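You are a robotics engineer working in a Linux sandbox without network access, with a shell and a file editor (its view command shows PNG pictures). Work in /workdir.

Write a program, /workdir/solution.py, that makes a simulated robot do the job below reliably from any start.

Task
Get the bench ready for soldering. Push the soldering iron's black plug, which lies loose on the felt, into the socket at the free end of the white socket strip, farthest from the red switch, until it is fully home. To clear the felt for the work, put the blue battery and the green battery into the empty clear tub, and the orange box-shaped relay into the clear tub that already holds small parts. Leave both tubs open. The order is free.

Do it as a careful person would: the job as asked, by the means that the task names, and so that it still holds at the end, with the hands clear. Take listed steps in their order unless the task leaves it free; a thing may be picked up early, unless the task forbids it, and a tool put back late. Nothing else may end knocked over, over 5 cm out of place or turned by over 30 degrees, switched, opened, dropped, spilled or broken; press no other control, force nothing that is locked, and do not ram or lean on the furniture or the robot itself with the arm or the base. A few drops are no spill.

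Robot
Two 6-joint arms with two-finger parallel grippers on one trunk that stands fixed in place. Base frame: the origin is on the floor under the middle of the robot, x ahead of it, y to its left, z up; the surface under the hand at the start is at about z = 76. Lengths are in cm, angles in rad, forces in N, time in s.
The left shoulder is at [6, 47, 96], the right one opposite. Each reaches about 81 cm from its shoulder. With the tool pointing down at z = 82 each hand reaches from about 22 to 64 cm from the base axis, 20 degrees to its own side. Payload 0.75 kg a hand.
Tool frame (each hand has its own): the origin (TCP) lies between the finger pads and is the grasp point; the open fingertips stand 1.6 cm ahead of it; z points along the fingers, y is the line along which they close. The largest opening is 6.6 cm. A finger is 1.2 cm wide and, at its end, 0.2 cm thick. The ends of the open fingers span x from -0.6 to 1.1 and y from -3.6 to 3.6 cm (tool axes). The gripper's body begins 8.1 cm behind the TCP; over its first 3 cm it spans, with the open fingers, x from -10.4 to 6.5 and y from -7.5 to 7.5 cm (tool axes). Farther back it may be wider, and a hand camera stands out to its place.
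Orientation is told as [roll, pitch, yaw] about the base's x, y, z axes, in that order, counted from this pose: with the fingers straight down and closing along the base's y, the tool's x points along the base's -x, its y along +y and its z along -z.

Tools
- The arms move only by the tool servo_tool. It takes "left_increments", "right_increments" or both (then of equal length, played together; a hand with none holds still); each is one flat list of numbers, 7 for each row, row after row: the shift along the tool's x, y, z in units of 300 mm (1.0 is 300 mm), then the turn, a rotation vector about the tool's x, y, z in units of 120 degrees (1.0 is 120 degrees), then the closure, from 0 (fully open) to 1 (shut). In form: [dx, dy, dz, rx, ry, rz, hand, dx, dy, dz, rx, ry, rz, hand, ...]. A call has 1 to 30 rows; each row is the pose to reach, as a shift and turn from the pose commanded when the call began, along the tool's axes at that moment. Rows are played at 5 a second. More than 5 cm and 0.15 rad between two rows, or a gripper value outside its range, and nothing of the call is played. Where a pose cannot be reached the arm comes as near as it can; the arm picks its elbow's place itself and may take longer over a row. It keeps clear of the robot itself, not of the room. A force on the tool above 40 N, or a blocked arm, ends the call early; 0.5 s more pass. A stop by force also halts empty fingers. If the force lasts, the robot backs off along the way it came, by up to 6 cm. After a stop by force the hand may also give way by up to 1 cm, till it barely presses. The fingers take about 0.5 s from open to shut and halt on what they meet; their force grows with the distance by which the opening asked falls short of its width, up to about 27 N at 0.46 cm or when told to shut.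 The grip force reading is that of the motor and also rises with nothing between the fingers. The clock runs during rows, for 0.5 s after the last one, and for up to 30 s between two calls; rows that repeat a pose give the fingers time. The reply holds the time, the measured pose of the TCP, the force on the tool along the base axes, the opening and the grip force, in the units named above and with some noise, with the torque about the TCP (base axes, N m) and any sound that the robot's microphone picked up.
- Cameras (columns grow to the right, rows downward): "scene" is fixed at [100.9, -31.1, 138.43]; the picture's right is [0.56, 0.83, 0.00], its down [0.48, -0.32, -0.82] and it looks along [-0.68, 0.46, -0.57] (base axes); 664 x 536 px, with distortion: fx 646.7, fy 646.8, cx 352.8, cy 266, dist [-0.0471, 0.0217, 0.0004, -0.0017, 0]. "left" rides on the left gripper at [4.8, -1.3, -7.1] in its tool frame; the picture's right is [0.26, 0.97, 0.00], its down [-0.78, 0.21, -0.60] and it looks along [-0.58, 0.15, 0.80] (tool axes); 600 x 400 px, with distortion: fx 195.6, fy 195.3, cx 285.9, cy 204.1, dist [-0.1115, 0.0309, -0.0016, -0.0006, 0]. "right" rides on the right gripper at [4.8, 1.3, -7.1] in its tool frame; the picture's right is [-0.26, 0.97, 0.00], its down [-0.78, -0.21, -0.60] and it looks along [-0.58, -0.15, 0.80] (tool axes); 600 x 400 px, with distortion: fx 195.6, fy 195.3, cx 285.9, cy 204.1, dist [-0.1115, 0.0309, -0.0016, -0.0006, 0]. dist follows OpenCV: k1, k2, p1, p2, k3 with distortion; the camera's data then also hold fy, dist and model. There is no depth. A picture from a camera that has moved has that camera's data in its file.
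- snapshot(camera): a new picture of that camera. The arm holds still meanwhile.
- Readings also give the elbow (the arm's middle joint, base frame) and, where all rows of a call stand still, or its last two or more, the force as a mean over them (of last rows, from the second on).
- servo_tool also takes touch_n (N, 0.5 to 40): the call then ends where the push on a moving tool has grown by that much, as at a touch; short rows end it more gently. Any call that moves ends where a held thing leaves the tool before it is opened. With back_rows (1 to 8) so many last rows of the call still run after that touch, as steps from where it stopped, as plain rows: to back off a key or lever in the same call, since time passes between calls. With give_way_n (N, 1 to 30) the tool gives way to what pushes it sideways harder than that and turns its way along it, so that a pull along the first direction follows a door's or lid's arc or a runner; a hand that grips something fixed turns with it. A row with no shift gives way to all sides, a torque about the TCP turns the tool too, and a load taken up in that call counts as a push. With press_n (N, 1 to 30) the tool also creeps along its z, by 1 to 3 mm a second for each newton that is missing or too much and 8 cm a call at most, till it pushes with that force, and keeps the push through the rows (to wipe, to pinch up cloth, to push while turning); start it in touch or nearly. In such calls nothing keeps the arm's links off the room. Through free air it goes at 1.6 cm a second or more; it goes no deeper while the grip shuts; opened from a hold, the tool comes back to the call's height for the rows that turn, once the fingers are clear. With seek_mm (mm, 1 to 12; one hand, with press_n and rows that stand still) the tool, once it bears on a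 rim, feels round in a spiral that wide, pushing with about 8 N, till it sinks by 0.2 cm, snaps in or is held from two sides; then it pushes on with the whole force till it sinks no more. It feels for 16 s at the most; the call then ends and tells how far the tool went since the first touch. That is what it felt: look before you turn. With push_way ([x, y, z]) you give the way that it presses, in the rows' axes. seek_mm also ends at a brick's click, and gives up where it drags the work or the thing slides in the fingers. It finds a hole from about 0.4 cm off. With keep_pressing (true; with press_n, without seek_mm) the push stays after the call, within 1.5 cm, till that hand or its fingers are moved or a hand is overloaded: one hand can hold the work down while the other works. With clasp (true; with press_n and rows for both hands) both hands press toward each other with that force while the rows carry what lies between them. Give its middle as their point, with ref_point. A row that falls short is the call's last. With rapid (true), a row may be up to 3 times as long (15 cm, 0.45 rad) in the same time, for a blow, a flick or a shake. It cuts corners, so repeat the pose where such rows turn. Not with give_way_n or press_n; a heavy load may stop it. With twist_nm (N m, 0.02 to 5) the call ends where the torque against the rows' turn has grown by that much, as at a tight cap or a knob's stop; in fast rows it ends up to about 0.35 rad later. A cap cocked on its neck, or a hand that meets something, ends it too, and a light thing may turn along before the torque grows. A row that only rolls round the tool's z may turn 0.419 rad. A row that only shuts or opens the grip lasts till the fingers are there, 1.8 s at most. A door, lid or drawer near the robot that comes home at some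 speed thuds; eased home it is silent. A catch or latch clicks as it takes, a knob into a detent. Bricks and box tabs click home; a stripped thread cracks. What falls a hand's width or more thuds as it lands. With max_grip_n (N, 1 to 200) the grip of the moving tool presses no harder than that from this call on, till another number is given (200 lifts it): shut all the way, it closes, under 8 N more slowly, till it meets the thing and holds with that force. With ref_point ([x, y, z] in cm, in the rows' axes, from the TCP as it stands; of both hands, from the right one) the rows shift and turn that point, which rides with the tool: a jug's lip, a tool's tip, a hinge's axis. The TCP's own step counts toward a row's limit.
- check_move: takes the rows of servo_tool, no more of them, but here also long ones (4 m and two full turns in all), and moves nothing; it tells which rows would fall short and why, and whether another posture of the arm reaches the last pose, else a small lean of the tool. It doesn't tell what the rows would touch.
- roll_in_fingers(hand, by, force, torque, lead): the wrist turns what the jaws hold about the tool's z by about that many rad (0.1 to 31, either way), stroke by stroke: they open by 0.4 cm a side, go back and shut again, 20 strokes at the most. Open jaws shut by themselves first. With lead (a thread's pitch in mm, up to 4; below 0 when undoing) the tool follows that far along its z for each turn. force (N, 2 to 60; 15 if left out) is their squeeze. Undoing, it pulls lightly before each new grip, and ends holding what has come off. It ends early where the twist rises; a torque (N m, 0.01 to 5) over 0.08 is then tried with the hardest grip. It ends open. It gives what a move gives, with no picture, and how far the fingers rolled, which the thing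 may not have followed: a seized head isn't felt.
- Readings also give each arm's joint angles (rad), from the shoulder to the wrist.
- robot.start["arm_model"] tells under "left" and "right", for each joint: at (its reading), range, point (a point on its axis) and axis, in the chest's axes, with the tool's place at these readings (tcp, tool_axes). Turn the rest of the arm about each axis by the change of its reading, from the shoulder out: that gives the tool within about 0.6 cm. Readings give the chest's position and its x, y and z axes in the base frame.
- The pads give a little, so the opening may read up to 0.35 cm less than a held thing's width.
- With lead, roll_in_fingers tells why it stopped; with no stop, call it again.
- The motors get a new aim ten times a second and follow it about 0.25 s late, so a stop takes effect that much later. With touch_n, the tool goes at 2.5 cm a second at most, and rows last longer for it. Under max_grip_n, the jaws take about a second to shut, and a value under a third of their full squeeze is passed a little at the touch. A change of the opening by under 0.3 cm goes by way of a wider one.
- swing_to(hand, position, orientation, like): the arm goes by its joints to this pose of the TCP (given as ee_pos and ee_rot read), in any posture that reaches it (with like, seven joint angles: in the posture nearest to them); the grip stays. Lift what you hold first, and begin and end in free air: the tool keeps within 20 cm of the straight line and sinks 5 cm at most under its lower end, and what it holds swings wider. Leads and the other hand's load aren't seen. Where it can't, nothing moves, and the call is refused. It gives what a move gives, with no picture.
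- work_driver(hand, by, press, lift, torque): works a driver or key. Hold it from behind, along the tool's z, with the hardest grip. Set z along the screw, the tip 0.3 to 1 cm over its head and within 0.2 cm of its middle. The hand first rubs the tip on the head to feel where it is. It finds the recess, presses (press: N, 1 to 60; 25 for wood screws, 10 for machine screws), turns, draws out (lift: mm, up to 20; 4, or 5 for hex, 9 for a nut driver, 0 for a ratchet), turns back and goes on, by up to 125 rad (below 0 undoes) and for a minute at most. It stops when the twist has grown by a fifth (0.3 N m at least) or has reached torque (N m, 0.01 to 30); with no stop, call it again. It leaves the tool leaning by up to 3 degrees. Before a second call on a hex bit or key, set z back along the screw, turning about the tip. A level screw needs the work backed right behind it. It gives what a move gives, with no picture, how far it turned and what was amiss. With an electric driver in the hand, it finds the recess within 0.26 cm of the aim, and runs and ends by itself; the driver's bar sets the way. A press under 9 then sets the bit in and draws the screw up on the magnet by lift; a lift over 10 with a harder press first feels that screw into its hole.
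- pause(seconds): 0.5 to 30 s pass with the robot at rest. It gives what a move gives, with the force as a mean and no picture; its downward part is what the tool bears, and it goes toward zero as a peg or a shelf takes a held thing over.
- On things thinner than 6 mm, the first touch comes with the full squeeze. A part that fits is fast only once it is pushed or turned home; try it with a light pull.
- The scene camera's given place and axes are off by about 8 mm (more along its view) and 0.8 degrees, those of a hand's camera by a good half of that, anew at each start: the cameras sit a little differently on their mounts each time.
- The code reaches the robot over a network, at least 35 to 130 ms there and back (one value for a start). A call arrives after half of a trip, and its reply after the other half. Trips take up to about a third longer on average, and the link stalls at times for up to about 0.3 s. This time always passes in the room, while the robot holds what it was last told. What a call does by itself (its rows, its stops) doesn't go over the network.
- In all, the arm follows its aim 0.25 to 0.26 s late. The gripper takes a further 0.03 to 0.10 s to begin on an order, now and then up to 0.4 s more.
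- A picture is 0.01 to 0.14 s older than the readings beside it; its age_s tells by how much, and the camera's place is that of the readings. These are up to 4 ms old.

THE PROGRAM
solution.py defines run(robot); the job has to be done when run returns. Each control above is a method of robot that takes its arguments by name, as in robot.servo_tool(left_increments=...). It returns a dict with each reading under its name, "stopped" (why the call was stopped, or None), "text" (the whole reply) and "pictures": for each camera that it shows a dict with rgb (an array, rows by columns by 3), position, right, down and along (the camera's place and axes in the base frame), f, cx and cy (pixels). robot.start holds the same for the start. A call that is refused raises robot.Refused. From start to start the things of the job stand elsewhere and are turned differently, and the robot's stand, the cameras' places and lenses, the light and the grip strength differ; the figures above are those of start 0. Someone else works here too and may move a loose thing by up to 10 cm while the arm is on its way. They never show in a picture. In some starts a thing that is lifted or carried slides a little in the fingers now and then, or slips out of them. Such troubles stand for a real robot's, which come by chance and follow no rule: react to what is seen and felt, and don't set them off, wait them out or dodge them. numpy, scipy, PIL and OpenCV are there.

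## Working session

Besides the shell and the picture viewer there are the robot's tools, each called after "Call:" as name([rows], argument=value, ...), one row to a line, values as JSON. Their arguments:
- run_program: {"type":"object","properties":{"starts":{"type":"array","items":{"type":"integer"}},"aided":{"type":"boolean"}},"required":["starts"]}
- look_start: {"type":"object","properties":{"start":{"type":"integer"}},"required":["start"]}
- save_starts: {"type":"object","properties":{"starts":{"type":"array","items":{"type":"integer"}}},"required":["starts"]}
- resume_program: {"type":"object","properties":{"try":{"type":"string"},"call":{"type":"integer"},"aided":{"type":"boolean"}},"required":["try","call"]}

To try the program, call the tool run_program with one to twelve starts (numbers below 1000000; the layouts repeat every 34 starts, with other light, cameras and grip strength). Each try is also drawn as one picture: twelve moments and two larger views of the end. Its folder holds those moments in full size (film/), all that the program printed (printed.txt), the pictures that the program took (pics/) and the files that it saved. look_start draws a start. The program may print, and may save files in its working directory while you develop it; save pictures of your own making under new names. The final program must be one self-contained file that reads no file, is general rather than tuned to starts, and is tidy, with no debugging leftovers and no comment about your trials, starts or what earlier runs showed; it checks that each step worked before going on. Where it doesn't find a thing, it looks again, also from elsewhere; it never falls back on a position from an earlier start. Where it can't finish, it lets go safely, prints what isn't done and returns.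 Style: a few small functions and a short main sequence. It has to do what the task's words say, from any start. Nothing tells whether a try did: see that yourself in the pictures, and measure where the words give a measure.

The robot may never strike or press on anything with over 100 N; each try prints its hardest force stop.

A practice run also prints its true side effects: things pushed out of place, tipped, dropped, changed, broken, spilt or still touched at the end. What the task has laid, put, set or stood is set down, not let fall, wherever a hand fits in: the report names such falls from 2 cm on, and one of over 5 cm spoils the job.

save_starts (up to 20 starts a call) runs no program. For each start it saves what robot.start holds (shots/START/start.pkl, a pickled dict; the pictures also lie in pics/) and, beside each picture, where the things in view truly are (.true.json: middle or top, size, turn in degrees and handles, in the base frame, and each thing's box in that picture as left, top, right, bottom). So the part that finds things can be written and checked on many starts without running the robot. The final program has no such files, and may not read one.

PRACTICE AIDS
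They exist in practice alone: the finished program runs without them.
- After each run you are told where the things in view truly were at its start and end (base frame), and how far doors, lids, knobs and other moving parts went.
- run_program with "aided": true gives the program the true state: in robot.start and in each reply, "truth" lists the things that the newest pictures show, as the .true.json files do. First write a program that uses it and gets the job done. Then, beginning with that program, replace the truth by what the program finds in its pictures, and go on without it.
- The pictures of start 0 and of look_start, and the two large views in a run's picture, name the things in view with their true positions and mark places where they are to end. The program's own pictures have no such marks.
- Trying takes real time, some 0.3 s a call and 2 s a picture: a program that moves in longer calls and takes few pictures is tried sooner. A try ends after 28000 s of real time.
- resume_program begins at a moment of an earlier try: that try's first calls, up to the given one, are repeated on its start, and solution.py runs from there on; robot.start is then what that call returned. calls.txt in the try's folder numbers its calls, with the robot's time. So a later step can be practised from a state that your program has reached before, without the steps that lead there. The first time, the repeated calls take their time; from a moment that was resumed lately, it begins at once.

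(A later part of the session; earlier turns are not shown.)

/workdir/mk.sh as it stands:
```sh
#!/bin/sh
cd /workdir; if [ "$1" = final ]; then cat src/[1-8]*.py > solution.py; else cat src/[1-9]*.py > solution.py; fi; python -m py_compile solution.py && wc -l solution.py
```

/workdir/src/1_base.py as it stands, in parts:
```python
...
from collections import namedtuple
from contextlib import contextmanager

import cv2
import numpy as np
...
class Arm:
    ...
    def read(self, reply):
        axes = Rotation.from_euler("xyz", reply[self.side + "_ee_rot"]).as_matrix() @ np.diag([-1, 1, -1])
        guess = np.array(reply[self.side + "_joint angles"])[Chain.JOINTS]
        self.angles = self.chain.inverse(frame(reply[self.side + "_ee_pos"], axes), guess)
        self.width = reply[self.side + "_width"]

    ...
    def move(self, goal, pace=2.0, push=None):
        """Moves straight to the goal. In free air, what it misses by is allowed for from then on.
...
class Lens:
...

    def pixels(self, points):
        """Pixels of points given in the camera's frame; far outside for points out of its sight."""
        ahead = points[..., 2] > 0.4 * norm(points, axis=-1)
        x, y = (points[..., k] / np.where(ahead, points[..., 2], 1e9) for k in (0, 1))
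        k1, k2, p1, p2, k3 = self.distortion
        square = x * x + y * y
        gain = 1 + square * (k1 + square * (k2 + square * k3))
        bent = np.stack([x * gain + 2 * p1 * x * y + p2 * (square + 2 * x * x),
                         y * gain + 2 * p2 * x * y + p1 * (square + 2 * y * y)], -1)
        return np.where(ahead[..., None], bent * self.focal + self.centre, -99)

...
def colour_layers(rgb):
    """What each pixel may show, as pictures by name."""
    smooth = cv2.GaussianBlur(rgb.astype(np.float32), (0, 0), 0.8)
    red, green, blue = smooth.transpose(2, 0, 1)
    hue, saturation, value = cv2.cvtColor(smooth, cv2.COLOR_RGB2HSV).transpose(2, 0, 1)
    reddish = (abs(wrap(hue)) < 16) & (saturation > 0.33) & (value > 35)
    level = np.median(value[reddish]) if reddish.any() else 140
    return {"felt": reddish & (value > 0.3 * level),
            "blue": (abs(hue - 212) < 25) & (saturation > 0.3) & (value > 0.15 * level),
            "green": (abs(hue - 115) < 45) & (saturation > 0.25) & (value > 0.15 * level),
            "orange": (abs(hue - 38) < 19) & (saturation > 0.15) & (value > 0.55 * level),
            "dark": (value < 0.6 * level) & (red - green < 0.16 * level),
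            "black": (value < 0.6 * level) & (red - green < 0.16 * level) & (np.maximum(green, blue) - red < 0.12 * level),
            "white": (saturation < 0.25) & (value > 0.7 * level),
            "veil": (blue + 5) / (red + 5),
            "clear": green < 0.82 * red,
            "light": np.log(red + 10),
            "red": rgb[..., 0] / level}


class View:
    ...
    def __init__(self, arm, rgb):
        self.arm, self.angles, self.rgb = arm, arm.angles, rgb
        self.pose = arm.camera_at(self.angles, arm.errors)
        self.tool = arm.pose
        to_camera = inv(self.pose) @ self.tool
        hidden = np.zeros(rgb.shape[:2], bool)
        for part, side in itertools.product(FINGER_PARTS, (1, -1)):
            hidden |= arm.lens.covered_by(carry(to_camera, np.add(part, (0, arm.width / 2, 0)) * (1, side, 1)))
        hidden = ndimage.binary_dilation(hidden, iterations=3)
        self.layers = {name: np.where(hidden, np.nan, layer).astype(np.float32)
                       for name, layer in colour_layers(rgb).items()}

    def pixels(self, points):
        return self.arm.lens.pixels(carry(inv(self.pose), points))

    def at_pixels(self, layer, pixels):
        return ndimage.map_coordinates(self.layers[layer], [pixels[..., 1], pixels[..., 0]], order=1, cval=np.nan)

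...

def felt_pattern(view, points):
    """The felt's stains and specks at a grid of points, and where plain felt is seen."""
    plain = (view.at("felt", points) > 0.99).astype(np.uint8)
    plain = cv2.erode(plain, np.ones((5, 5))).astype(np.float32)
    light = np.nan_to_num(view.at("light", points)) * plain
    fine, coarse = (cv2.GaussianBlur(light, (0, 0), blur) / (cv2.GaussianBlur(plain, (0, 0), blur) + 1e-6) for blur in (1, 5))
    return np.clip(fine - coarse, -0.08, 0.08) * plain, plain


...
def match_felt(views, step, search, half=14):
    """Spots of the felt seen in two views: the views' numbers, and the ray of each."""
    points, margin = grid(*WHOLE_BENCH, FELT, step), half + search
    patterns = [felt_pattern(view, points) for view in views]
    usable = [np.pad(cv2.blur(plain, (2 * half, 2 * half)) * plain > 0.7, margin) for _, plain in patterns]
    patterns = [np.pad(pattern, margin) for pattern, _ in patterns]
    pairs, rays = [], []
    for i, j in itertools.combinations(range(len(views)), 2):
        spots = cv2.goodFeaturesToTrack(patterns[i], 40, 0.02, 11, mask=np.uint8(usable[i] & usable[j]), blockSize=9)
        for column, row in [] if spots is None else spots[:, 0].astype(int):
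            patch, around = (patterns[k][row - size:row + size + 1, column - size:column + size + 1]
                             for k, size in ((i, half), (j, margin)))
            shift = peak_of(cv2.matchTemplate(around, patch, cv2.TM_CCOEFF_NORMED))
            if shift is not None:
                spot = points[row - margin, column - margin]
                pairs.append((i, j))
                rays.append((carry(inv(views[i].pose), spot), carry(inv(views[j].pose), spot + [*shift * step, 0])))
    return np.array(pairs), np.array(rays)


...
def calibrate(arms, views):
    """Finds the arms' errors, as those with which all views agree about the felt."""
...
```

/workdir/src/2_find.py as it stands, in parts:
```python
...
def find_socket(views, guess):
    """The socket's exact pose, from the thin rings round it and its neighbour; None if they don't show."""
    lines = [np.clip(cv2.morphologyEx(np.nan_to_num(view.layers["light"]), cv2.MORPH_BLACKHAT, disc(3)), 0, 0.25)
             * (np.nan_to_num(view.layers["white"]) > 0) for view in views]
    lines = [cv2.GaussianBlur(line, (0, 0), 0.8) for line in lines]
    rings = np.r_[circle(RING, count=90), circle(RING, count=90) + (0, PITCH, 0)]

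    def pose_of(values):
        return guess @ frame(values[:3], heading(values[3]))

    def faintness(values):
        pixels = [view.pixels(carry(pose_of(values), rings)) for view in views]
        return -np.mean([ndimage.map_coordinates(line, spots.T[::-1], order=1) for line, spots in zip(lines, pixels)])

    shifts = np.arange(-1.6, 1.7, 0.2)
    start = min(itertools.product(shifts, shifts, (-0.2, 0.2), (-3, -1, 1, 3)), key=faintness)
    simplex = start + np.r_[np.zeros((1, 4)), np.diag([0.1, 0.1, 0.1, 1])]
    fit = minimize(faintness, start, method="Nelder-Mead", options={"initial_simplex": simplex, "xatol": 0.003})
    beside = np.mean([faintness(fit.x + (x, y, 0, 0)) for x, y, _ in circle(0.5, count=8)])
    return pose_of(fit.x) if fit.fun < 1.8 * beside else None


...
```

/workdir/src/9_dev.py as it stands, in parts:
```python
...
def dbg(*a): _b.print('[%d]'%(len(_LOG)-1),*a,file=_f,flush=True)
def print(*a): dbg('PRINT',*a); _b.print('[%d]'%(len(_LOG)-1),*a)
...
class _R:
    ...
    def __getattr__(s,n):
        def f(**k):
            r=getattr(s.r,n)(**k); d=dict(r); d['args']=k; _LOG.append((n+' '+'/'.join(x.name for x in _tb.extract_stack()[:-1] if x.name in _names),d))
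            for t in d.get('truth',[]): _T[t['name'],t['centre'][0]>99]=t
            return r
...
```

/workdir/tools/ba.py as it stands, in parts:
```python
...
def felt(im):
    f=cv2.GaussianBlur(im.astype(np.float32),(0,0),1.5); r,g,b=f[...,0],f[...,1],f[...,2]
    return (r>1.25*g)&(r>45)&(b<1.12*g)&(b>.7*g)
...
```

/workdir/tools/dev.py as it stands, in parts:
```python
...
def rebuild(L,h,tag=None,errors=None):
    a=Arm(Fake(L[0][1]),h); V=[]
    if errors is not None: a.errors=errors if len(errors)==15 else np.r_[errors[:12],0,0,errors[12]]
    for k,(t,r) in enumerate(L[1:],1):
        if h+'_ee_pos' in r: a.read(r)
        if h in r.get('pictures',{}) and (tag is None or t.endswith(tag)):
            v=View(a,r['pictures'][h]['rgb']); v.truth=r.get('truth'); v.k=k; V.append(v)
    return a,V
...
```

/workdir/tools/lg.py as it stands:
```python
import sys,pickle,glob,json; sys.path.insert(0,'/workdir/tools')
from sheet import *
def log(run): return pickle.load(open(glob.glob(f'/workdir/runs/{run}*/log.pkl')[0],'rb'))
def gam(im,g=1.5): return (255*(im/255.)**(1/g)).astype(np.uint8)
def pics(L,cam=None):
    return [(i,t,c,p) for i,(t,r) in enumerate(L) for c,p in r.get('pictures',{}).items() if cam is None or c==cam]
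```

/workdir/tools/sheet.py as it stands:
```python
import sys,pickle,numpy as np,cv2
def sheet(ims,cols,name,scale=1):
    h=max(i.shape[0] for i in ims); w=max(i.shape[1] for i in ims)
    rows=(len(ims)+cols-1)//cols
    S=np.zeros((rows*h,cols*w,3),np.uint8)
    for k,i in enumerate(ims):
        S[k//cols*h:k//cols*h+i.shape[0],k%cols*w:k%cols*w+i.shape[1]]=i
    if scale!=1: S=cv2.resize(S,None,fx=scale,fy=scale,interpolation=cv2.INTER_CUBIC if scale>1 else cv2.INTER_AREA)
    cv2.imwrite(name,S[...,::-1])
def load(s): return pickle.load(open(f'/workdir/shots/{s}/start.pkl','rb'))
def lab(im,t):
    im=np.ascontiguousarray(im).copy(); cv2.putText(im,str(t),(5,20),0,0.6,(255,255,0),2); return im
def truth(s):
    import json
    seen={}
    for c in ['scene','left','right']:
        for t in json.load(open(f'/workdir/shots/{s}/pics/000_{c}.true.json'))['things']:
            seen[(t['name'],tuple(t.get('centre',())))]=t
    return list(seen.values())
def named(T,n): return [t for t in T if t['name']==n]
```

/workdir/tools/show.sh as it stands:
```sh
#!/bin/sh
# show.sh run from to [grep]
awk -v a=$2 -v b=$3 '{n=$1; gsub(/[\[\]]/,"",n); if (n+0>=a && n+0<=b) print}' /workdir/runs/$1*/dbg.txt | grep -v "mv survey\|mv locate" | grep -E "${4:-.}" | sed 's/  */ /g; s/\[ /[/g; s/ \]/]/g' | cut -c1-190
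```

```bash
cd /workdir && ./mk.sh
cat > tools/sum.sh <<'E'
#!/bin/sh
# sum.sh run : short account of every start of a run
for d in /workdir/runs/$1*; do echo "== $d pokes $(grep -c 'fit_plug.*' /dev/null) $(grep -c 'mv insert/hover' $d/dbg.txt) hovers; $(grep -c 'plug_in_socket \[' $d/dbg.txt) in-socket looks"; grep -E "PRINT|plan_plugging|plan_shifting" $d/dbg.txt | sed 's/  */ /g; s/\[ /[/g; s/ \]/]/g' | cut -c1-150; done
E
chmod +x tools/sum.sh
```

```text
1311 solution.py
```

Call:
run_program(starts=[68,69,72,75,76,77,78,79,80,81,82,83], aided=true)

```text
start 68: the simulator could not run this start; take another

start 69: the program ran to its end; ended at 428 s after 256 calls; force stops 0; side effects: none; picture: runs/017_start69/film.png
truly, at the start (base frame, cm): soldering iron plug middle [60.4, 9.8, 78.1], turned 125.0 degrees; socket middle [65.0, 19.0, 79.6], turned 90.0 degrees; penlight battery middle [35.0, -1.8, 76.7], turned -132.0 degrees; lidded spare tub middle [43.3, 24.2, 78.7], turned -150.0 degrees; penlight battery middle [54.9, 14.0, 76.7], turned -97.0 degrees; orange power relay middle [53.1, -24.4, 77.0], turned -99.0 degrees; clear parts tub middle [49.0, -11.0, 78.8], turned 90.0 degrees; small yellow transformer middle [46.4, -10.1, 77.0], turned 55.0 degrees; blue relay middle [49.1, -11.1, 78.3], turned -128.0 degrees; black capacitor middle [47.3, -13.3, 77.0], turned -145.0 degrees; dark green capacitor middle [47.1, -8.5, 77.0], turned 90.0 degrees; pale yellow disc capacitor middle [48.5, -8.9, 77.6], turned 109.0 degrees; dark purple capacitor middle [48.1, -10.8, 77.0], turned 140.0 degrees; long black capacitor middle [49.9, -11.5, 77.0], turned 142.0 degrees; small black capacitor middle [51.0, -11.8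, 76.9], turned 86.0 degrees; red film capacitor middle [50.1, -8.1, 76.7], turned 160.0 degrees
truly, at the end (base frame, cm): soldering iron plug middle [65.8, 19.0, 80.4], turned 90.0 degrees; socket middle [65.0, 19.0, 79.6], turned 90.0 degrees; penlight battery middle [44.6, 23.6, 77.1], turned -41.0 degrees; lidded spare tub middle [43.4, 24.2, 78.7], turned -150.0 degrees; penlight battery middle [43.7, 24.1, 78.4], turned 39.0 degrees; orange power relay middle [49.2, -10.9, 80.1], turned -50.0 degrees; clear parts tub middle [49.1, -10.9, 78.8], turned 90.0 degrees; fume fan vanes middle [44.0, 60.3, 102.5], turned to -0.0 degrees (shut 0.0, open 180.0); cross screwdriver middle [35.0, -45.0, 77.5], turned 90.0 degrees; fume fan speed dial middle [44.0, 57.5, 80.7], turned to 0.0 degrees (shut 0.0, open 120.0); fume fan middle [44.0, 64.5, 95.9], turned 0.0 degrees; fume fan cord middle [52.8, 47.1, 77.0]; third right parts cabinet drawer middle [11.5, 70.9, 102.2], slid to 0.0 (shut 0.0, open 12.5); second right parts cabinet drawer middle [11.5, 70.9, 109.5], slid to 0.0 (shut 0.0, open 12.5); bottom right parts cabinet drawer middle [11.5, 70.9, 94.9], slid to 0.0 (shut 0.0, open 12.5); black capacitor middle [47.4, -13.3, 77.0], turned -145.0 degrees
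truly, parts that move: fume fan vanes turns from 0 (shut) to 180 (open) degrees: -0 at the start, -0 to -0 on the way, -0 at the end; fume fan speed dial turns from 0 (shut) to 120 (open) degrees: 0 at the start, 0 to 0 on the way, 0 at the end; second right parts cabinet drawer slides from 0 (shut) to 125 (open) mm: 0 at the start, 0 to 0 on the way, 0 at the end; bottom right parts cabinet drawer slides from 0 (shut) to 125 (open) mm: 0 at the start, 0 to 0 on the way, 0 at the end; top right parts cabinet drawer slides from 0 (shut) to 125 (open) mm: 0 at the start, 0 to 0 on the way, 0 at the end; bench mains switch turns from -12 (shut) to 12 (open) degrees: -12 at the start, -12 to -12 on the way, -12 at the end; multimeter dial turns from 0 (shut) to 180 (open) degrees: 0 at the start, 0 to 0 on the way, 0 at the end; tweezers leg turns from 0 (shut) to 5 (open) degrees: -0 at the start, -0 to -0 on the way, -0 at the end
[256] The bench is ready.

start 72: the program ran to its end; ended at 570 s after 322 calls; force stops 0; side effects: none; picture: runs/017_start72/film.png
truly, at the start (base frame, cm): soldering iron plug middle [57.8, 10.9, 78.1], turned 18.0 degrees; socket middle [65.0, 19.0, 79.6], turned 90.0 degrees; penlight battery middle [32.7, -3.6, 76.7], turned -147.0 degrees; lidded spare tub middle [36.5, 15.6, 78.7], turned -96.0 degrees; penlight battery middle [52.9, 21.1, 76.7], turned -155.0 degrees; orange power relay middle [44.3, -27.9, 77.0], turned -4.0 degrees; clear parts tub middle [49.0, -11.0, 78.8], turned 90.0 degrees; small yellow transformer middle [46.4, -10.1, 77.0], turned 55.0 degrees; blue relay middle [49.1, -11.1, 78.3], turned -128.0 degrees; black capacitor middle [47.3, -13.3, 77.0], turned -145.0 degrees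; pale yellow disc capacitor middle [48.5, -8.9, 77.6], turned 109.0 degrees; dark purple capacitor middle [48.1, -10.8, 77.0], turned 140.0 degrees; dark grey inductor middle [48.7, -8.8, 76.9], turned 90.0 degrees; long black capacitor middle [49.9, -11.5, 77.0], turned 142.0 degrees; grey box fuse middle [50.2, -14.0, 76.6], turned 70.0 degrees; small black capacitor middle [51.0, -11.8, 76.9], turned 86.0 degrees
truly, at the end (base frame, cm): soldering iron plug middle [57.8, 10.9, 78.1], turned 18.0 degrees; socket middle [65.0, 19.0, 79.6], turned 90.0 degrees; penlight battery middle [37.2, 15.1, 77.1], turned -39.0 degrees; lidded spare tub middle [36.6, 15.5, 78.7], turned -96.0 degrees; penlight battery middle [36.9, 15.6, 78.4], turned 61.0 degrees; orange power relay middle [50.9, -9.0, 78.8], turned -97.0 degrees; clear parts tub middle [49.0, -11.0, 78.8], turned 90.0 degrees; cross screwdriver middle [35.0, -45.0, 77.5], turned 90.0 degrees; fume fan cord middle [52.8, 47.1, 77.0]; black capacitor middle [47.4, -13.3, 77.0], turned -145.0 degrees; steel tweezers middle [59.2, -35.5, 76.4], turned 90.0 degrees; tweezers leg middle [59.8, -36.3, 76.4], turned to -0.0 degrees (shut 0.0, open 5.0); blue relay middle [49.2, -11.0, 78.3], turned -128.0 degrees; small yellow transformer middle [46.5, -10.1, 77.0], turned 55.0 degrees; black flux brush middle [56.9, -22.8, 76.4], turned 93.0 degrees; dark purple capacitor middle [48.2, -10.8, 77.0], turned 140.0 degrees
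truly, parts that move: fume fan vanes turns from 0 (shut) to 180 (open) degrees: -0 at the start, -0 to -0 on the way, -0 at the end; fume fan speed dial turns from 0 (shut) to 120 (open) degrees: 0 at the start, 0 to 0 on the way, 0 at the end; tweezers leg turns from 0 (shut) to 5 (open) degrees: -0 at the start, -0 to -0 on the way, -0 at the end; bench mains switch turns from -12 (shut) to 12 (open) degrees: -12 at the start, -12 to -12 on the way, -12 at the end; multimeter dial turns from 0 (shut) to 180 (open) degrees: 0 at the start, 0 to 0 on the way, 0 at the end; third right parts cabinet drawer slides from 0 (shut) to 125 (open) mm: 0 at the start, 0 to 0 on the way, 0 at the end; bottom right parts cabinet drawer slides from 0 (shut) to 125 (open) mm: 0 at the start, 0 to 0 on the way, 0 at the end
[199] plug: neither hand gets at it
[210] plug: neither hand gets at it
[221] plug: neither hand gets at it
[232] plug: neither hand gets at it
[243] plug: neither hand gets at it
[254] plug: neither hand gets at it
[265] plug: neither hand gets at it
[276] plug: neither hand gets at it
[287] plug: neither hand gets at it
[298] plug: neither hand gets at it
[309] plug: neither hand gets at it
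[320] plug: neither hand gets at it
[322] Not done: plug

start 75: the program ran to its end; ended at 498 s after 313 calls; force stops 0; side effects: none; picture: runs/017_start75/film.png
truly, at the start (base frame, cm): soldering iron plug middle [44.9, -0.9, 78.1], turned -102.0 degrees; socket middle [65.0, 19.0, 79.6], turned 90.0 degrees; penlight battery middle [54.4, -2.1, 76.7], turned -60.0 degrees; lidded spare tub middle [35.0, 14.7, 78.7], turned 107.0 degrees; penlight battery middle [58.8, 13.9, 76.7], turned -74.0 degrees; orange power relay middle [36.7, -19.7, 77.0], turned 130.0 degrees; clear parts tub middle [49.0, -11.0, 78.8], turned 90.0 degrees; dark green capacitor middle [47.1, -8.5, 77.0], turned 90.0 degrees; pale yellow disc capacitor middle [48.5, -8.9, 77.6], turned 109.0 degrees; dark grey inductor middle [48.7, -8.8, 76.9], turned 90.0 degrees; fume fan plug middle [64.2, 36.6, 80.4], turned -90.0 degrees; red film capacitor middle [50.1, -8.1, 76.7], turned 160.0 degrees; small yellow transformer middle [46.4, -10.2, 77.0], turned 55.0 degrees; blue relay middle [49.1, -11.1, 78.3], turned -128.0 degrees; eight-pin chip middle [51.1, -9.1, 76.6], turned 140.0 degrees; dark purple capacitor middle [48.1, -10.8, 77.0], turned 140.0 degrees
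truly, at the end (base frame, cm): soldering iron plug middle [64.2, 19.0, 80.4], turned -90.0 degrees; socket middle [65.0, 19.0, 79.6], turned 90.0 degrees; penlight battery middle [35.7, 13.5, 77.1], turned -59.0 degrees; lidded spare tub middle [35.0, 14.7, 78.7], turned 107.0 degrees; penlight battery middle [58.6, 13.9, 76.7], turned -78.0 degrees; orange power relay middle [49.5, -10.6, 80.1], turned 129.0 degrees; clear parts tub middle [49.1, -10.9, 78.8], turned 90.0 degrees; fume fan vanes middle [44.0, 60.3, 102.5], turned to -0.0 degrees (shut 0.0, open 180.0); cross screwdriver middle [35.0, -45.0, 77.5], turned 90.0 degrees; fume fan speed dial middle [44.0, 57.5, 80.7], turned to 0.0 degrees (shut 0.0, open 120.0); fume fan middle [44.0, 64.5, 95.9], turned 0.0 degrees; third right parts cabinet drawer middle [11.5, 70.9, 102.2], slid to 0.0 (shut 0.0, open 12.5); fume fan cord middle [52.9, 47.1, 77.0]; black capacitor middle [47.4, -13.3, 77.0], turned -145.0 degrees; steel tweezers middle [59.2, -35.5, 76.4], turned 90.0 degrees; black transistor middle [49.1, -13.7, 76.6], turned 140.0 degrees
truly, parts that move: fume fan vanes turns from 0 (shut) to 180 (open) degrees: -0 at the start, -0 to -0 on the way, -0 at the end; fume fan speed dial turns from 0 (shut) to 120 (open) degrees: 0 at the start, 0 to 0 on the way, 0 at the end; third right parts cabinet drawer slides from 0 (shut) to 125 (open) mm: 0 at the start, 0 to 0 on the way, 0 at the end; bottom right parts cabinet drawer slides from 0 (shut) to 125 (open) mm: 0 at the start, 0 to 0 on the way, 0 at the end; bench mains switch turns from -12 (shut) to 12 (open) degrees: -12 at the start, -12 to -12 on the way, -12 at the end; multimeter dial turns from 0 (shut) to 180 (open) degrees: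 0 at the start, 0 to 0 on the way, 0 at the end; tweezers leg turns from 0 (shut) to 5 (open) degrees: -0 at the start, -0 to -0 on the way, -0 at the end
[146] green battery: neither hand gets at it
[155] green battery: neither hand gets at it
[164] green battery: neither hand gets at it
[173] green battery: neither hand gets at it
[248] green battery: neither hand gets at it
[257] green battery: neither hand gets at it
[266] green battery: neither hand gets at it
[275] green battery: neither hand gets at it
[284] green battery: neither hand gets at it
[293] green battery: neither hand gets at it
[302] green battery: neither hand gets at it
[311] green battery: neither hand gets at it
[313] Not done: green battery

start 76: the program ran to its end; ended at 1286 s after 737 calls; force stops 0; side effects: none; picture: runs/017_start76/film.png
truly, at the start (base frame, cm): soldering iron plug middle [54.2, -3.0, 78.1], turned 140.0 degrees; socket middle [65.0, 14.0, 79.6], turned 90.0 degrees; penlight battery middle [43.6, 2.3, 76.7], turned 26.0 degrees; lidded spare tub middle [52.1, 23.0, 78.7], turned 124.0 degrees; penlight battery middle [57.9, 10.0, 76.7], turned 60.0 degrees; orange power relay middle [40.8, -34.1, 77.0], turned 138.0 degrees; clear parts tub middle [49.0, -16.0, 78.8], turned 90.0 degrees; small yellow transformer middle [46.4, -15.2, 77.0], turned 55.0 degrees; blue relay middle [49.1, -16.1, 78.3], turned -128.0 degrees; black capacitor middle [47.3, -18.3, 77.0], turned -145.0 degrees; pale yellow disc capacitor middle [48.5, -13.9, 77.6], turned 109.0 degrees; dark purple capacitor middle [48.1, -15.8, 77.0], turned 140.0 degrees; black transistor middle [49.0, -18.8, 76.6], turned 140.0 degrees; long black capacitor middle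 [49.9, -16.5, 77.0], turned 142.0 degrees; grey box fuse middle [50.1, -19.0, 76.6], turned 70.0 degrees; small black capacitor middle [50.9, -16.8, 76.9], turned 86.0 degrees
truly, at the end (base frame, cm): soldering iron plug middle [65.8, 14.0, 80.4], turned 90.0 degrees; socket middle [65.0, 14.0, 79.6], turned 90.0 degrees; penlight battery middle [52.3, 23.5, 77.1], turned -20.0 degrees; lidded spare tub middle [52.2, 23.1, 78.7], turned 123.0 degrees; penlight battery middle [51.9, 21.6, 77.9], turned -90.0 degrees; orange power relay middle [50.9, -14.0, 78.5], turned 134.0 degrees; clear parts tub middle [49.1, -16.0, 78.8], turned 90.0 degrees; fume fan vanes middle [44.0, 55.3, 102.5], turned to -0.0 degrees (shut 0.0, open 180.0); cross screwdriver middle [35.0, -50.0, 77.5], turned 90.0 degrees; fume fan middle [44.0, 59.5, 95.9], turned 0.0 degrees; fume fan speed dial middle [44.0, 52.5, 80.7], turned to 0.0 degrees (shut 0.0, open 120.0); fume fan cord middle [52.9, 42.1, 77.0]; black capacitor middle [47.4, -18.3, 77.0], turned -145.0 degrees; black transistor middle [48.9, -18.9, 76.6], turned 146.0 degrees; third third parts cabinet drawer middle [1.8, 65.9, 102.2], slid to 0.0 (shut 0.0, open 12.5); blue relay middle [49.0, -16.0, 78.3], turned -129.0 degrees
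truly, parts that move: fume fan vanes turns from 0 (shut) to 180 (open) degrees: -0 at the start, -0 to -0 on the way, -0 at the end; fume fan speed dial turns from 0 (shut) to 120 (open) degrees: 0 at the start, 0 to 0 on the way, 0 at the end; bench mains switch turns from -12 (shut) to 12 (open) degrees: -12 at the start, -12 to -12 on the way, -12 at the end; multimeter dial turns from 0 (shut) to 180 (open) degrees: 0 at the start, 0 to 0 on the way, 0 at the end; third third parts cabinet drawer slides from 0 (shut) to 125 (open) mm: 0 at the start, 0 to 0 on the way, 0 at the end; tweezers leg turns from 0 (shut) to 5 (open) degrees: -0 at the start, -0 to -0 on the way, -0 at the end
[161] green battery: the left arm was stopped: stopped in row 4 (left hand): the held thing left the tool; the commanded pose is now the measured one
[186] green battery: the left arm was stopped: stopped in row 3 (left hand): the held thing left the tool; the commanded pose is now the measured one
[246] green battery: the empty tub is not where it was
[406] green battery: the empty tub is nowhere to be seen
[453] green battery: the empty tub is nowhere to be seen
[500] green battery: the empty tub is nowhere to be seen
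[547] green battery: the empty tub is nowhere to be seen
[594] green battery: the empty tub is nowhere to be seen
[641] green battery: the empty tub is nowhere to be seen
[688] green battery: the empty tub is nowhere to be seen
[735] green battery: the empty tub is nowhere to be seen
[737] Not done: green battery

start 77: the simulator could not run this start; take another

start 78: the simulator could not run this start; take another

start 79: the simulator could not run this start; take another

start 80: the simulator could not run this start; take another

start 81: the simulator could not run this start; take another

start 82: the simulator could not run this start; take another

start 83: the simulator could not run this start; take another
```

```bash
cd /workdir; ls -la runs | tail -14; free -m; df -h . /tmp | cat; du -sh runs/017* ; ls runs/017_start77 2>/dev/null; ps aux --sort=-%mem | head -5 | cut -c1-150; cat /sys/fs/cgroup/memory.max /sys/fs/cgroup/memory.peak /sys/fs/cgroup/memory.events 2>/dev/null
```

```text
drwxr-xr-x  4 agent agent 4096 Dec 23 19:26 016_start73
drwxr-xr-x  4 agent agent 4096 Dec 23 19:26 016_start74
drwxr-xr-x  4 agent agent 4096 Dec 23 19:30 017_start68
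drwxr-xr-x  4 agent agent 4096 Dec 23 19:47 017_start69
drwxr-xr-x  4 agent agent 4096 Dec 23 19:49 017_start72
drwxr-xr-x  4 agent agent 4096 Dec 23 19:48 017_start75
drwxr-xr-x  4 agent agent 4096 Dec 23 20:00 017_start76
drwxr-xr-x  4 agent agent 4096 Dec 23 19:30 017_start77
drwxr-xr-x  4 agent agent 4096 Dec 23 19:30 017_start78
drwxr-xr-x  4 agent agent 4096 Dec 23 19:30 017_start79
drwxr-xr-x  4 agent agent 4096 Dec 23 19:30 017_start80
drwxr-xr-x  4 agent agent 4096 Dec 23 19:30 017_start81
drwxr-xr-x  4 agent agent 4096 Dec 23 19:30 017_start82
drwxr-xr-x  4 agent agent 4096 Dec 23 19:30 017_start83
               total        used        free      shared  buff/cache   available
Mem:            3984         331        3447          13         432        3653
Swap:              0           0           0
Filesystem      Size  Used Avail Use% Mounted on
/dev/vda        252G  4.7G   77G   6% /
/dev/vda        252G  4.7G   77G   6% /
7.8M	runs/017_start68
74M	runs/017_start69
116M	runs/017_start72
116M	runs/017_start75
280M	runs/017_start76
8.5M	runs/017_start77
9.0M	runs/017_start78
9.5M	runs/017_start79
8.9M	runs/017_start80
8.9M	runs/017_start81
9.2M	runs/017_start82
8.5M	runs/017_start83
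dbg.txt
pics
printed.txt
solution.py
USER       PID %CPU %MEM    VSZ   RSS TTY      STAT START   TIME COMMAND
root         1  0.6  0.3  65616 13512 ?        S<Ll 16:38   1:13 /process_api --firecracker-init --addr 0.0.0.0:2024 --max-ws-buffer-size 32768 --bloc
agent     1377  0.0  0.1   7112  4240 ?        R    20:00   0:00 ps aux --sort=-%mem
agent     1379  0.0  0.0   7696  3388 ?        S    20:00   0:00 cut -c1-150
```

```bash
cd /workdir && for s in 68 77 80; do ls runs/017_start$s/pics | wc -l; tail -2 runs/017_start$s/dbg.txt | cut -c1-120; cat runs/017_start$s/printed.txt | tail -3; done; dmesg 2>/dev/null | tail -5; cat > /tmp/m.py <<'E'
exec(open('/workdir/tools/dev.py').read())
import resource
L=log('017_start69'); print(resource.getrusage(0).ru_maxrss/1e3)
A=[];V=[]
for h in ('left','right'):
    a,v=rebuild(L,h,'survey'); A.append(a); V+=v
print(len(V),resource.getrusage(0).ru_maxrss/1e3); t=time.time(); calibrate(A,V); print(time.time()-t,resource.getrusage(0).ru_maxrss/1e3)
E
python /tmp/m.py
```

```text
50
[44]    mv locate/survey [ 41.33 -17.33  88.76] err [ 0.09 -0.06  0.12] [-0.   0.1 -0.2] F [11.9, 10.5, -2.5] w 6.6
[46]    mv locate/survey [ 41.87 -18.39  90.18] err [-0.04  0.06  0.03] [ 0.  -0.  -0.5] F [-12.7, -12.8, -2.7] w 6.6
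50
[47]   best_plug [ 47.8  -12.24  75.77] y16.2 t10.5 0.11 zaxis [-9.25 -4.93] TRUE [([58.3, 10.0, 78.1], 71.0, 0)]
[47] find_plug  [57.52 10.39 76.03] y-19.0 t1.1 TRUE [([58.3, 10.0, 78.1], 71.0, 0)]
50
[44]    mv locate/survey [ 41.33 -17.33  88.76] err [-0.03  0.14  0.15] [ 0.1 -0.  -0.1] F [12.3, 11.4, -3.2] w 6.61
[46]    mv locate/survey [ 41.87 -18.39  90.18] err [-0.1   0.06  0.01] [ 0.2 -0.5  0.2] F [-12.5, -13.0, -1.4] w 6.61
147.832
22 392.596
9.883606433868408 506.26
```

```bash
cd /workdir && python - <<'E'
p='src/1_base.py'; s=open(p).read()
s=s.replace('''            "veil": (blue + 5) / (red + 5),
            "clear": green < 0.82 * red,
            "light": np.log(red + 10),
            "red": rgb[..., 0] / level}''','''            "clear": green < 0.82 * red,
            "veil": np.float16((blue + 5) / (red + 5)),
            "light": np.float16(np.log((red + 10) / level)),
            "red": np.float16(rgb[..., 0] / level)}''')
s=s.replace("self.arm, self.angles, self.rgb = arm, arm.angles, rgb","self.arm, self.angles, self.layers = arm, arm.angles, colour_layers(rgb)")
old=s[s.index("        hidden = ndimage.binary_dilation(hidden"):s.index("    def pixels(self, points):\n        return self.arm")]
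s=s.replace(old,'''        self.hidden = ndimage.binary_dilation(hidden, iterations=3)

    @lru_cache(maxsize=12)
    def layer(self, name):
        return np.where(self.hidden, np.float32(np.nan), self.layers[name].astype(np.float32))

''')
s=s.replace("ndimage.map_coordinates(self.layers[layer],","ndimage.map_coordinates(self.layer(layer),")
s=s.replace("from contextlib import contextmanager\n","from contextlib import contextmanager\nfrom functools import lru_cache\n")
s=s.replace('''def felt_pattern(view, points):
    """The felt's stains and specks at a grid of points, and where plain felt is seen."""''','''def felt_pattern(view, points, half, margin):
    """The felt's stains and specks at a grid of points, and where a patch of them is mostly plain felt."""''')
s=s.replace('''    return np.clip(fine - coarse, -0.08, 0.08) * plain, plain
''','''    usable = cv2.blur(plain, (2 * half, 2 * half)) * plain > 0.7
    return np.pad(np.clip(fine - coarse, -0.08, 0.08) * plain, margin), np.pad(usable, margin)
''')
old=s[s.index("    patterns = [felt_pattern(view, points) for"):s.index("    pairs, rays = [], []")]
s=s.replace(old,"    patterns, usable = zip(*(felt_pattern(view, points, half, margin) for view in views))\n")
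open(p,'w').write(s)
p='src/2_find.py'; s=open(p).read()
s=s.replace('view.layers["light"]','view.layer("light")').replace('view.layers["white"]','view.layer("white")')
open(p,'w').write(s)
p='tools/dev.py'; s=open(p).read()
s=s.replace("v.truth=r.get('truth');","v.rgb=r['pictures'][h]['rgb']; v.truth=r.get('truth');")
open(p,'w').write(s)
# dev log: keep pictures on disk only
p='src/9_dev.py'; s=open(p).read()
s=s.replace("d=dict(r); d['args']=k;","d=dict(r); d['args']=k; d['pictures']={c:dict(q,rgb=cv2.imencode('.png',q['rgb'])[1]) for c,q in r.get('pictures',{}).items()};")
open(p,'w').write(s)
E
cat tools/lg.py | head -20
```

```text
import sys,pickle,glob,json; sys.path.insert(0,'/workdir/tools')
from sheet import *
def log(run): return pickle.load(open(glob.glob(f'/workdir/runs/{run}*/log.pkl')[0],'rb'))
def gam(im,g=1.5): return (255*(im/255.)**(1/g)).astype(np.uint8)
def pics(L,cam=None):
    return [(i,t,c,p) for i,(t,r) in enumerate(L) for c,p in r.get('pictures',{}).items() if cam is None or c==cam]
```

```bash
cd /workdir && tools/show.sh 017_start76 140 250 "find_|plan_|tub_drop|PRINT|lies|lower [0-9-]|put_in_tub \[|set_down \[" | cut -c1-170; tools/show.sh 017_start72 186 200 "find_|plan_"
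```

```text
[142] find_tub empty tub [51.6 22.8 76.] y0.0 t0.0 TRUE [([52.1, 23.0, 78.7], 124.0, 0)]
[142] lies_in green battery False 
[146] find_part green battery [57.39 9.72 76.7] y59.9 t0.0 TRUE [([52.0, 23.1, 77.1], -20.0, 0), ([57.9, 10.0, 76.7], 60.0, 0)]
[146] tub_drop green battery [52.13 22.46 78.69] y160.0 t10.0 
[146] plan_stowing green battery left [57.15 10.01 78.16] y-138.1 t22.3 3.2 True 
[149] find_part green battery [57.41 9.79 76.7] y59.0 t0.0 TRUE [([52.0, 23.1, 77.1], -20.0, 0), ([57.9, 10.0, 76.7], 60.0, 0)]
[160] tub_drop green battery [51.31 21.51 78.58] y140.0 t14.1 
[161] PRINT green battery: the left arm was stopped: stopped in row 4 (left hand): the held thing left the tool; the commanded pose is now the measured one
[167] find_tub empty tub [51.6 22.8 76.] y0.0 t0.0 TRUE [([52.1, 23.0, 78.7], 124.0, 0)]
[167] lies_in green battery False 
[171] find_part green battery [57.4 9.1 76.7] y52.1 t0.0 TRUE [([52.0, 23.1, 77.1], -20.0, 0), ([58.0, 9.4, 76.7], 52.0, 0)]
[171] tub_drop green battery [52.13 22.46 78.69] y160.0 t10.0 
[171] plan_stowing green battery left [57.21 9.42 78.16] y-145.9 t22.3 3.2 True 
[174] find_part green battery [57.51 9.1 76.7] y51.8 t0.0 TRUE [([52.0, 23.1, 77.1], -20.0, 0), ([58.0, 9.4, 76.7], 52.0, 0)]
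[185] tub_drop green battery [51.31 21.51 78.58] y140.0 t14.1 
[186] PRINT green battery: the left arm was stopped: stopped in row 3 (left hand): the held thing left the tool; the commanded pose is now the measured one
[192] find_tub empty tub [51.6 22.8 76.] y0.0 t0.0 TRUE [([52.1, 23.0, 78.7], 124.0, 0)]
[192] lies_in green battery False 
[196] find_part green battery [57.13 7.79 76.7] y39.5 t0.0 TRUE [([52.0, 23.1, 77.1], -20.0, 0), ([57.7, 8.1, 76.7], 40.0, 0)]
[196] tub_drop green battery [52.2 22.42 78.85] y160.0 t10.0 
[196] plan_stowing green battery left [56.76 7.97 78.23] y-140.5 t28.0 3.2 True 
[199] find_part green battery [57.35 7.94 76.7] y39.3 t0.0 TRUE [([52.0, 23.1, 77.1], -20.0, 0), ([57.7, 8.1, 76.7], 40.0, 0)]
[210] tub_drop green battery [51.33 22.14 78.85] y80.0 t10.0 
[211] mv put_in_tub [56.48 7.98 85.96] err [-0.06 0.07 -0.19] [0.3 0.1 0.2] F [-3.0, 4.3, -10.3] w 1.29
[212] mv put_in_tub [51.33 21.26 88.4] err [-0.12 -0.07 -0.16] [-0.6 0.5 -0.6] F [-21.6, 8.9, -1.9] w 1.28
[213] find_tub empty tub [51.6 22.8 76.] y0.0 t0.0 TRUE [([52.1, 23.0, 78.7], 124.0, 0)]
[214] mv put_in_tub/set_down [51.33 22.14 86.] err [-0.09 -0.02 -0.2] [0.1 0.1 -0.3] F [4.9, -2.9, 6.0] w 1.28
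[215] mv put_in_tub/set_down [51.33 22.14 85.8] err [-0.08 -0.07 -0.25] [-0.1 0.1 -0.4] F [7.0, -4.1, 5.0] w 1.28
[216] mv put_in_tub/set_down [51.33 22.14 85.3] err [0.03 -0.01 -0.01] [-0.2 0. -0.4] F [4.2, -3.0, 5.7] w 1.28
[217] mv put_in_tub/set_down [51.33 22.14 82.45] err [-0.05 -0.04 -0.06] [-0.3 0. -0.3] F [5.0, -1.7, 5.8] w 1.28
[234] find_tub empty tub None TRUE [([52.2, 23.1, 78.7], 123.0, 0)]
[240] find_tub empty tub None TRUE [([52.2, 23.1, 78.7], 123.0, 0)]
[246] find_tub empty tub None TRUE [([52.2, 23.1, 78.7], 123.0, 0)]
[246] PRINT green battery: the empty tub is not where it was
[189] find_socket [64.28 18.24 79.94] y-0.6 t0.0 
[195] find_socket [64.35 18.24 79.96] y-0.7 t0.0 
[199] find_plug [56.82 10.94 75.94] y-72.9 t0.9 TRUE [([57.8, 10.9, 78.1], 18.0, 0)]
[199] plan_plugging inf None None
[199] plan_shifting inf None None None 
```

```bash
cd /workdir && ls && wc -l src/*.py && cat mk.sh
```

```text
__pycache__
exp
mk.sh
pics
runs
shots
solution.py
src
start0
tools
view
  453 src/1_base.py
  226 src/2_find.py
  231 src/3_plan.py
  342 src/4_act.py
   61 src/9_dev.py
 1313 total
#!/bin/sh
cd /workdir; if [ "$1" = final ]; then cat src/[1-8]*.py > solution.py; else cat src/[1-9]*.py > solution.py; fi; python -m py_compile solution.py && wc -l solution.py
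```

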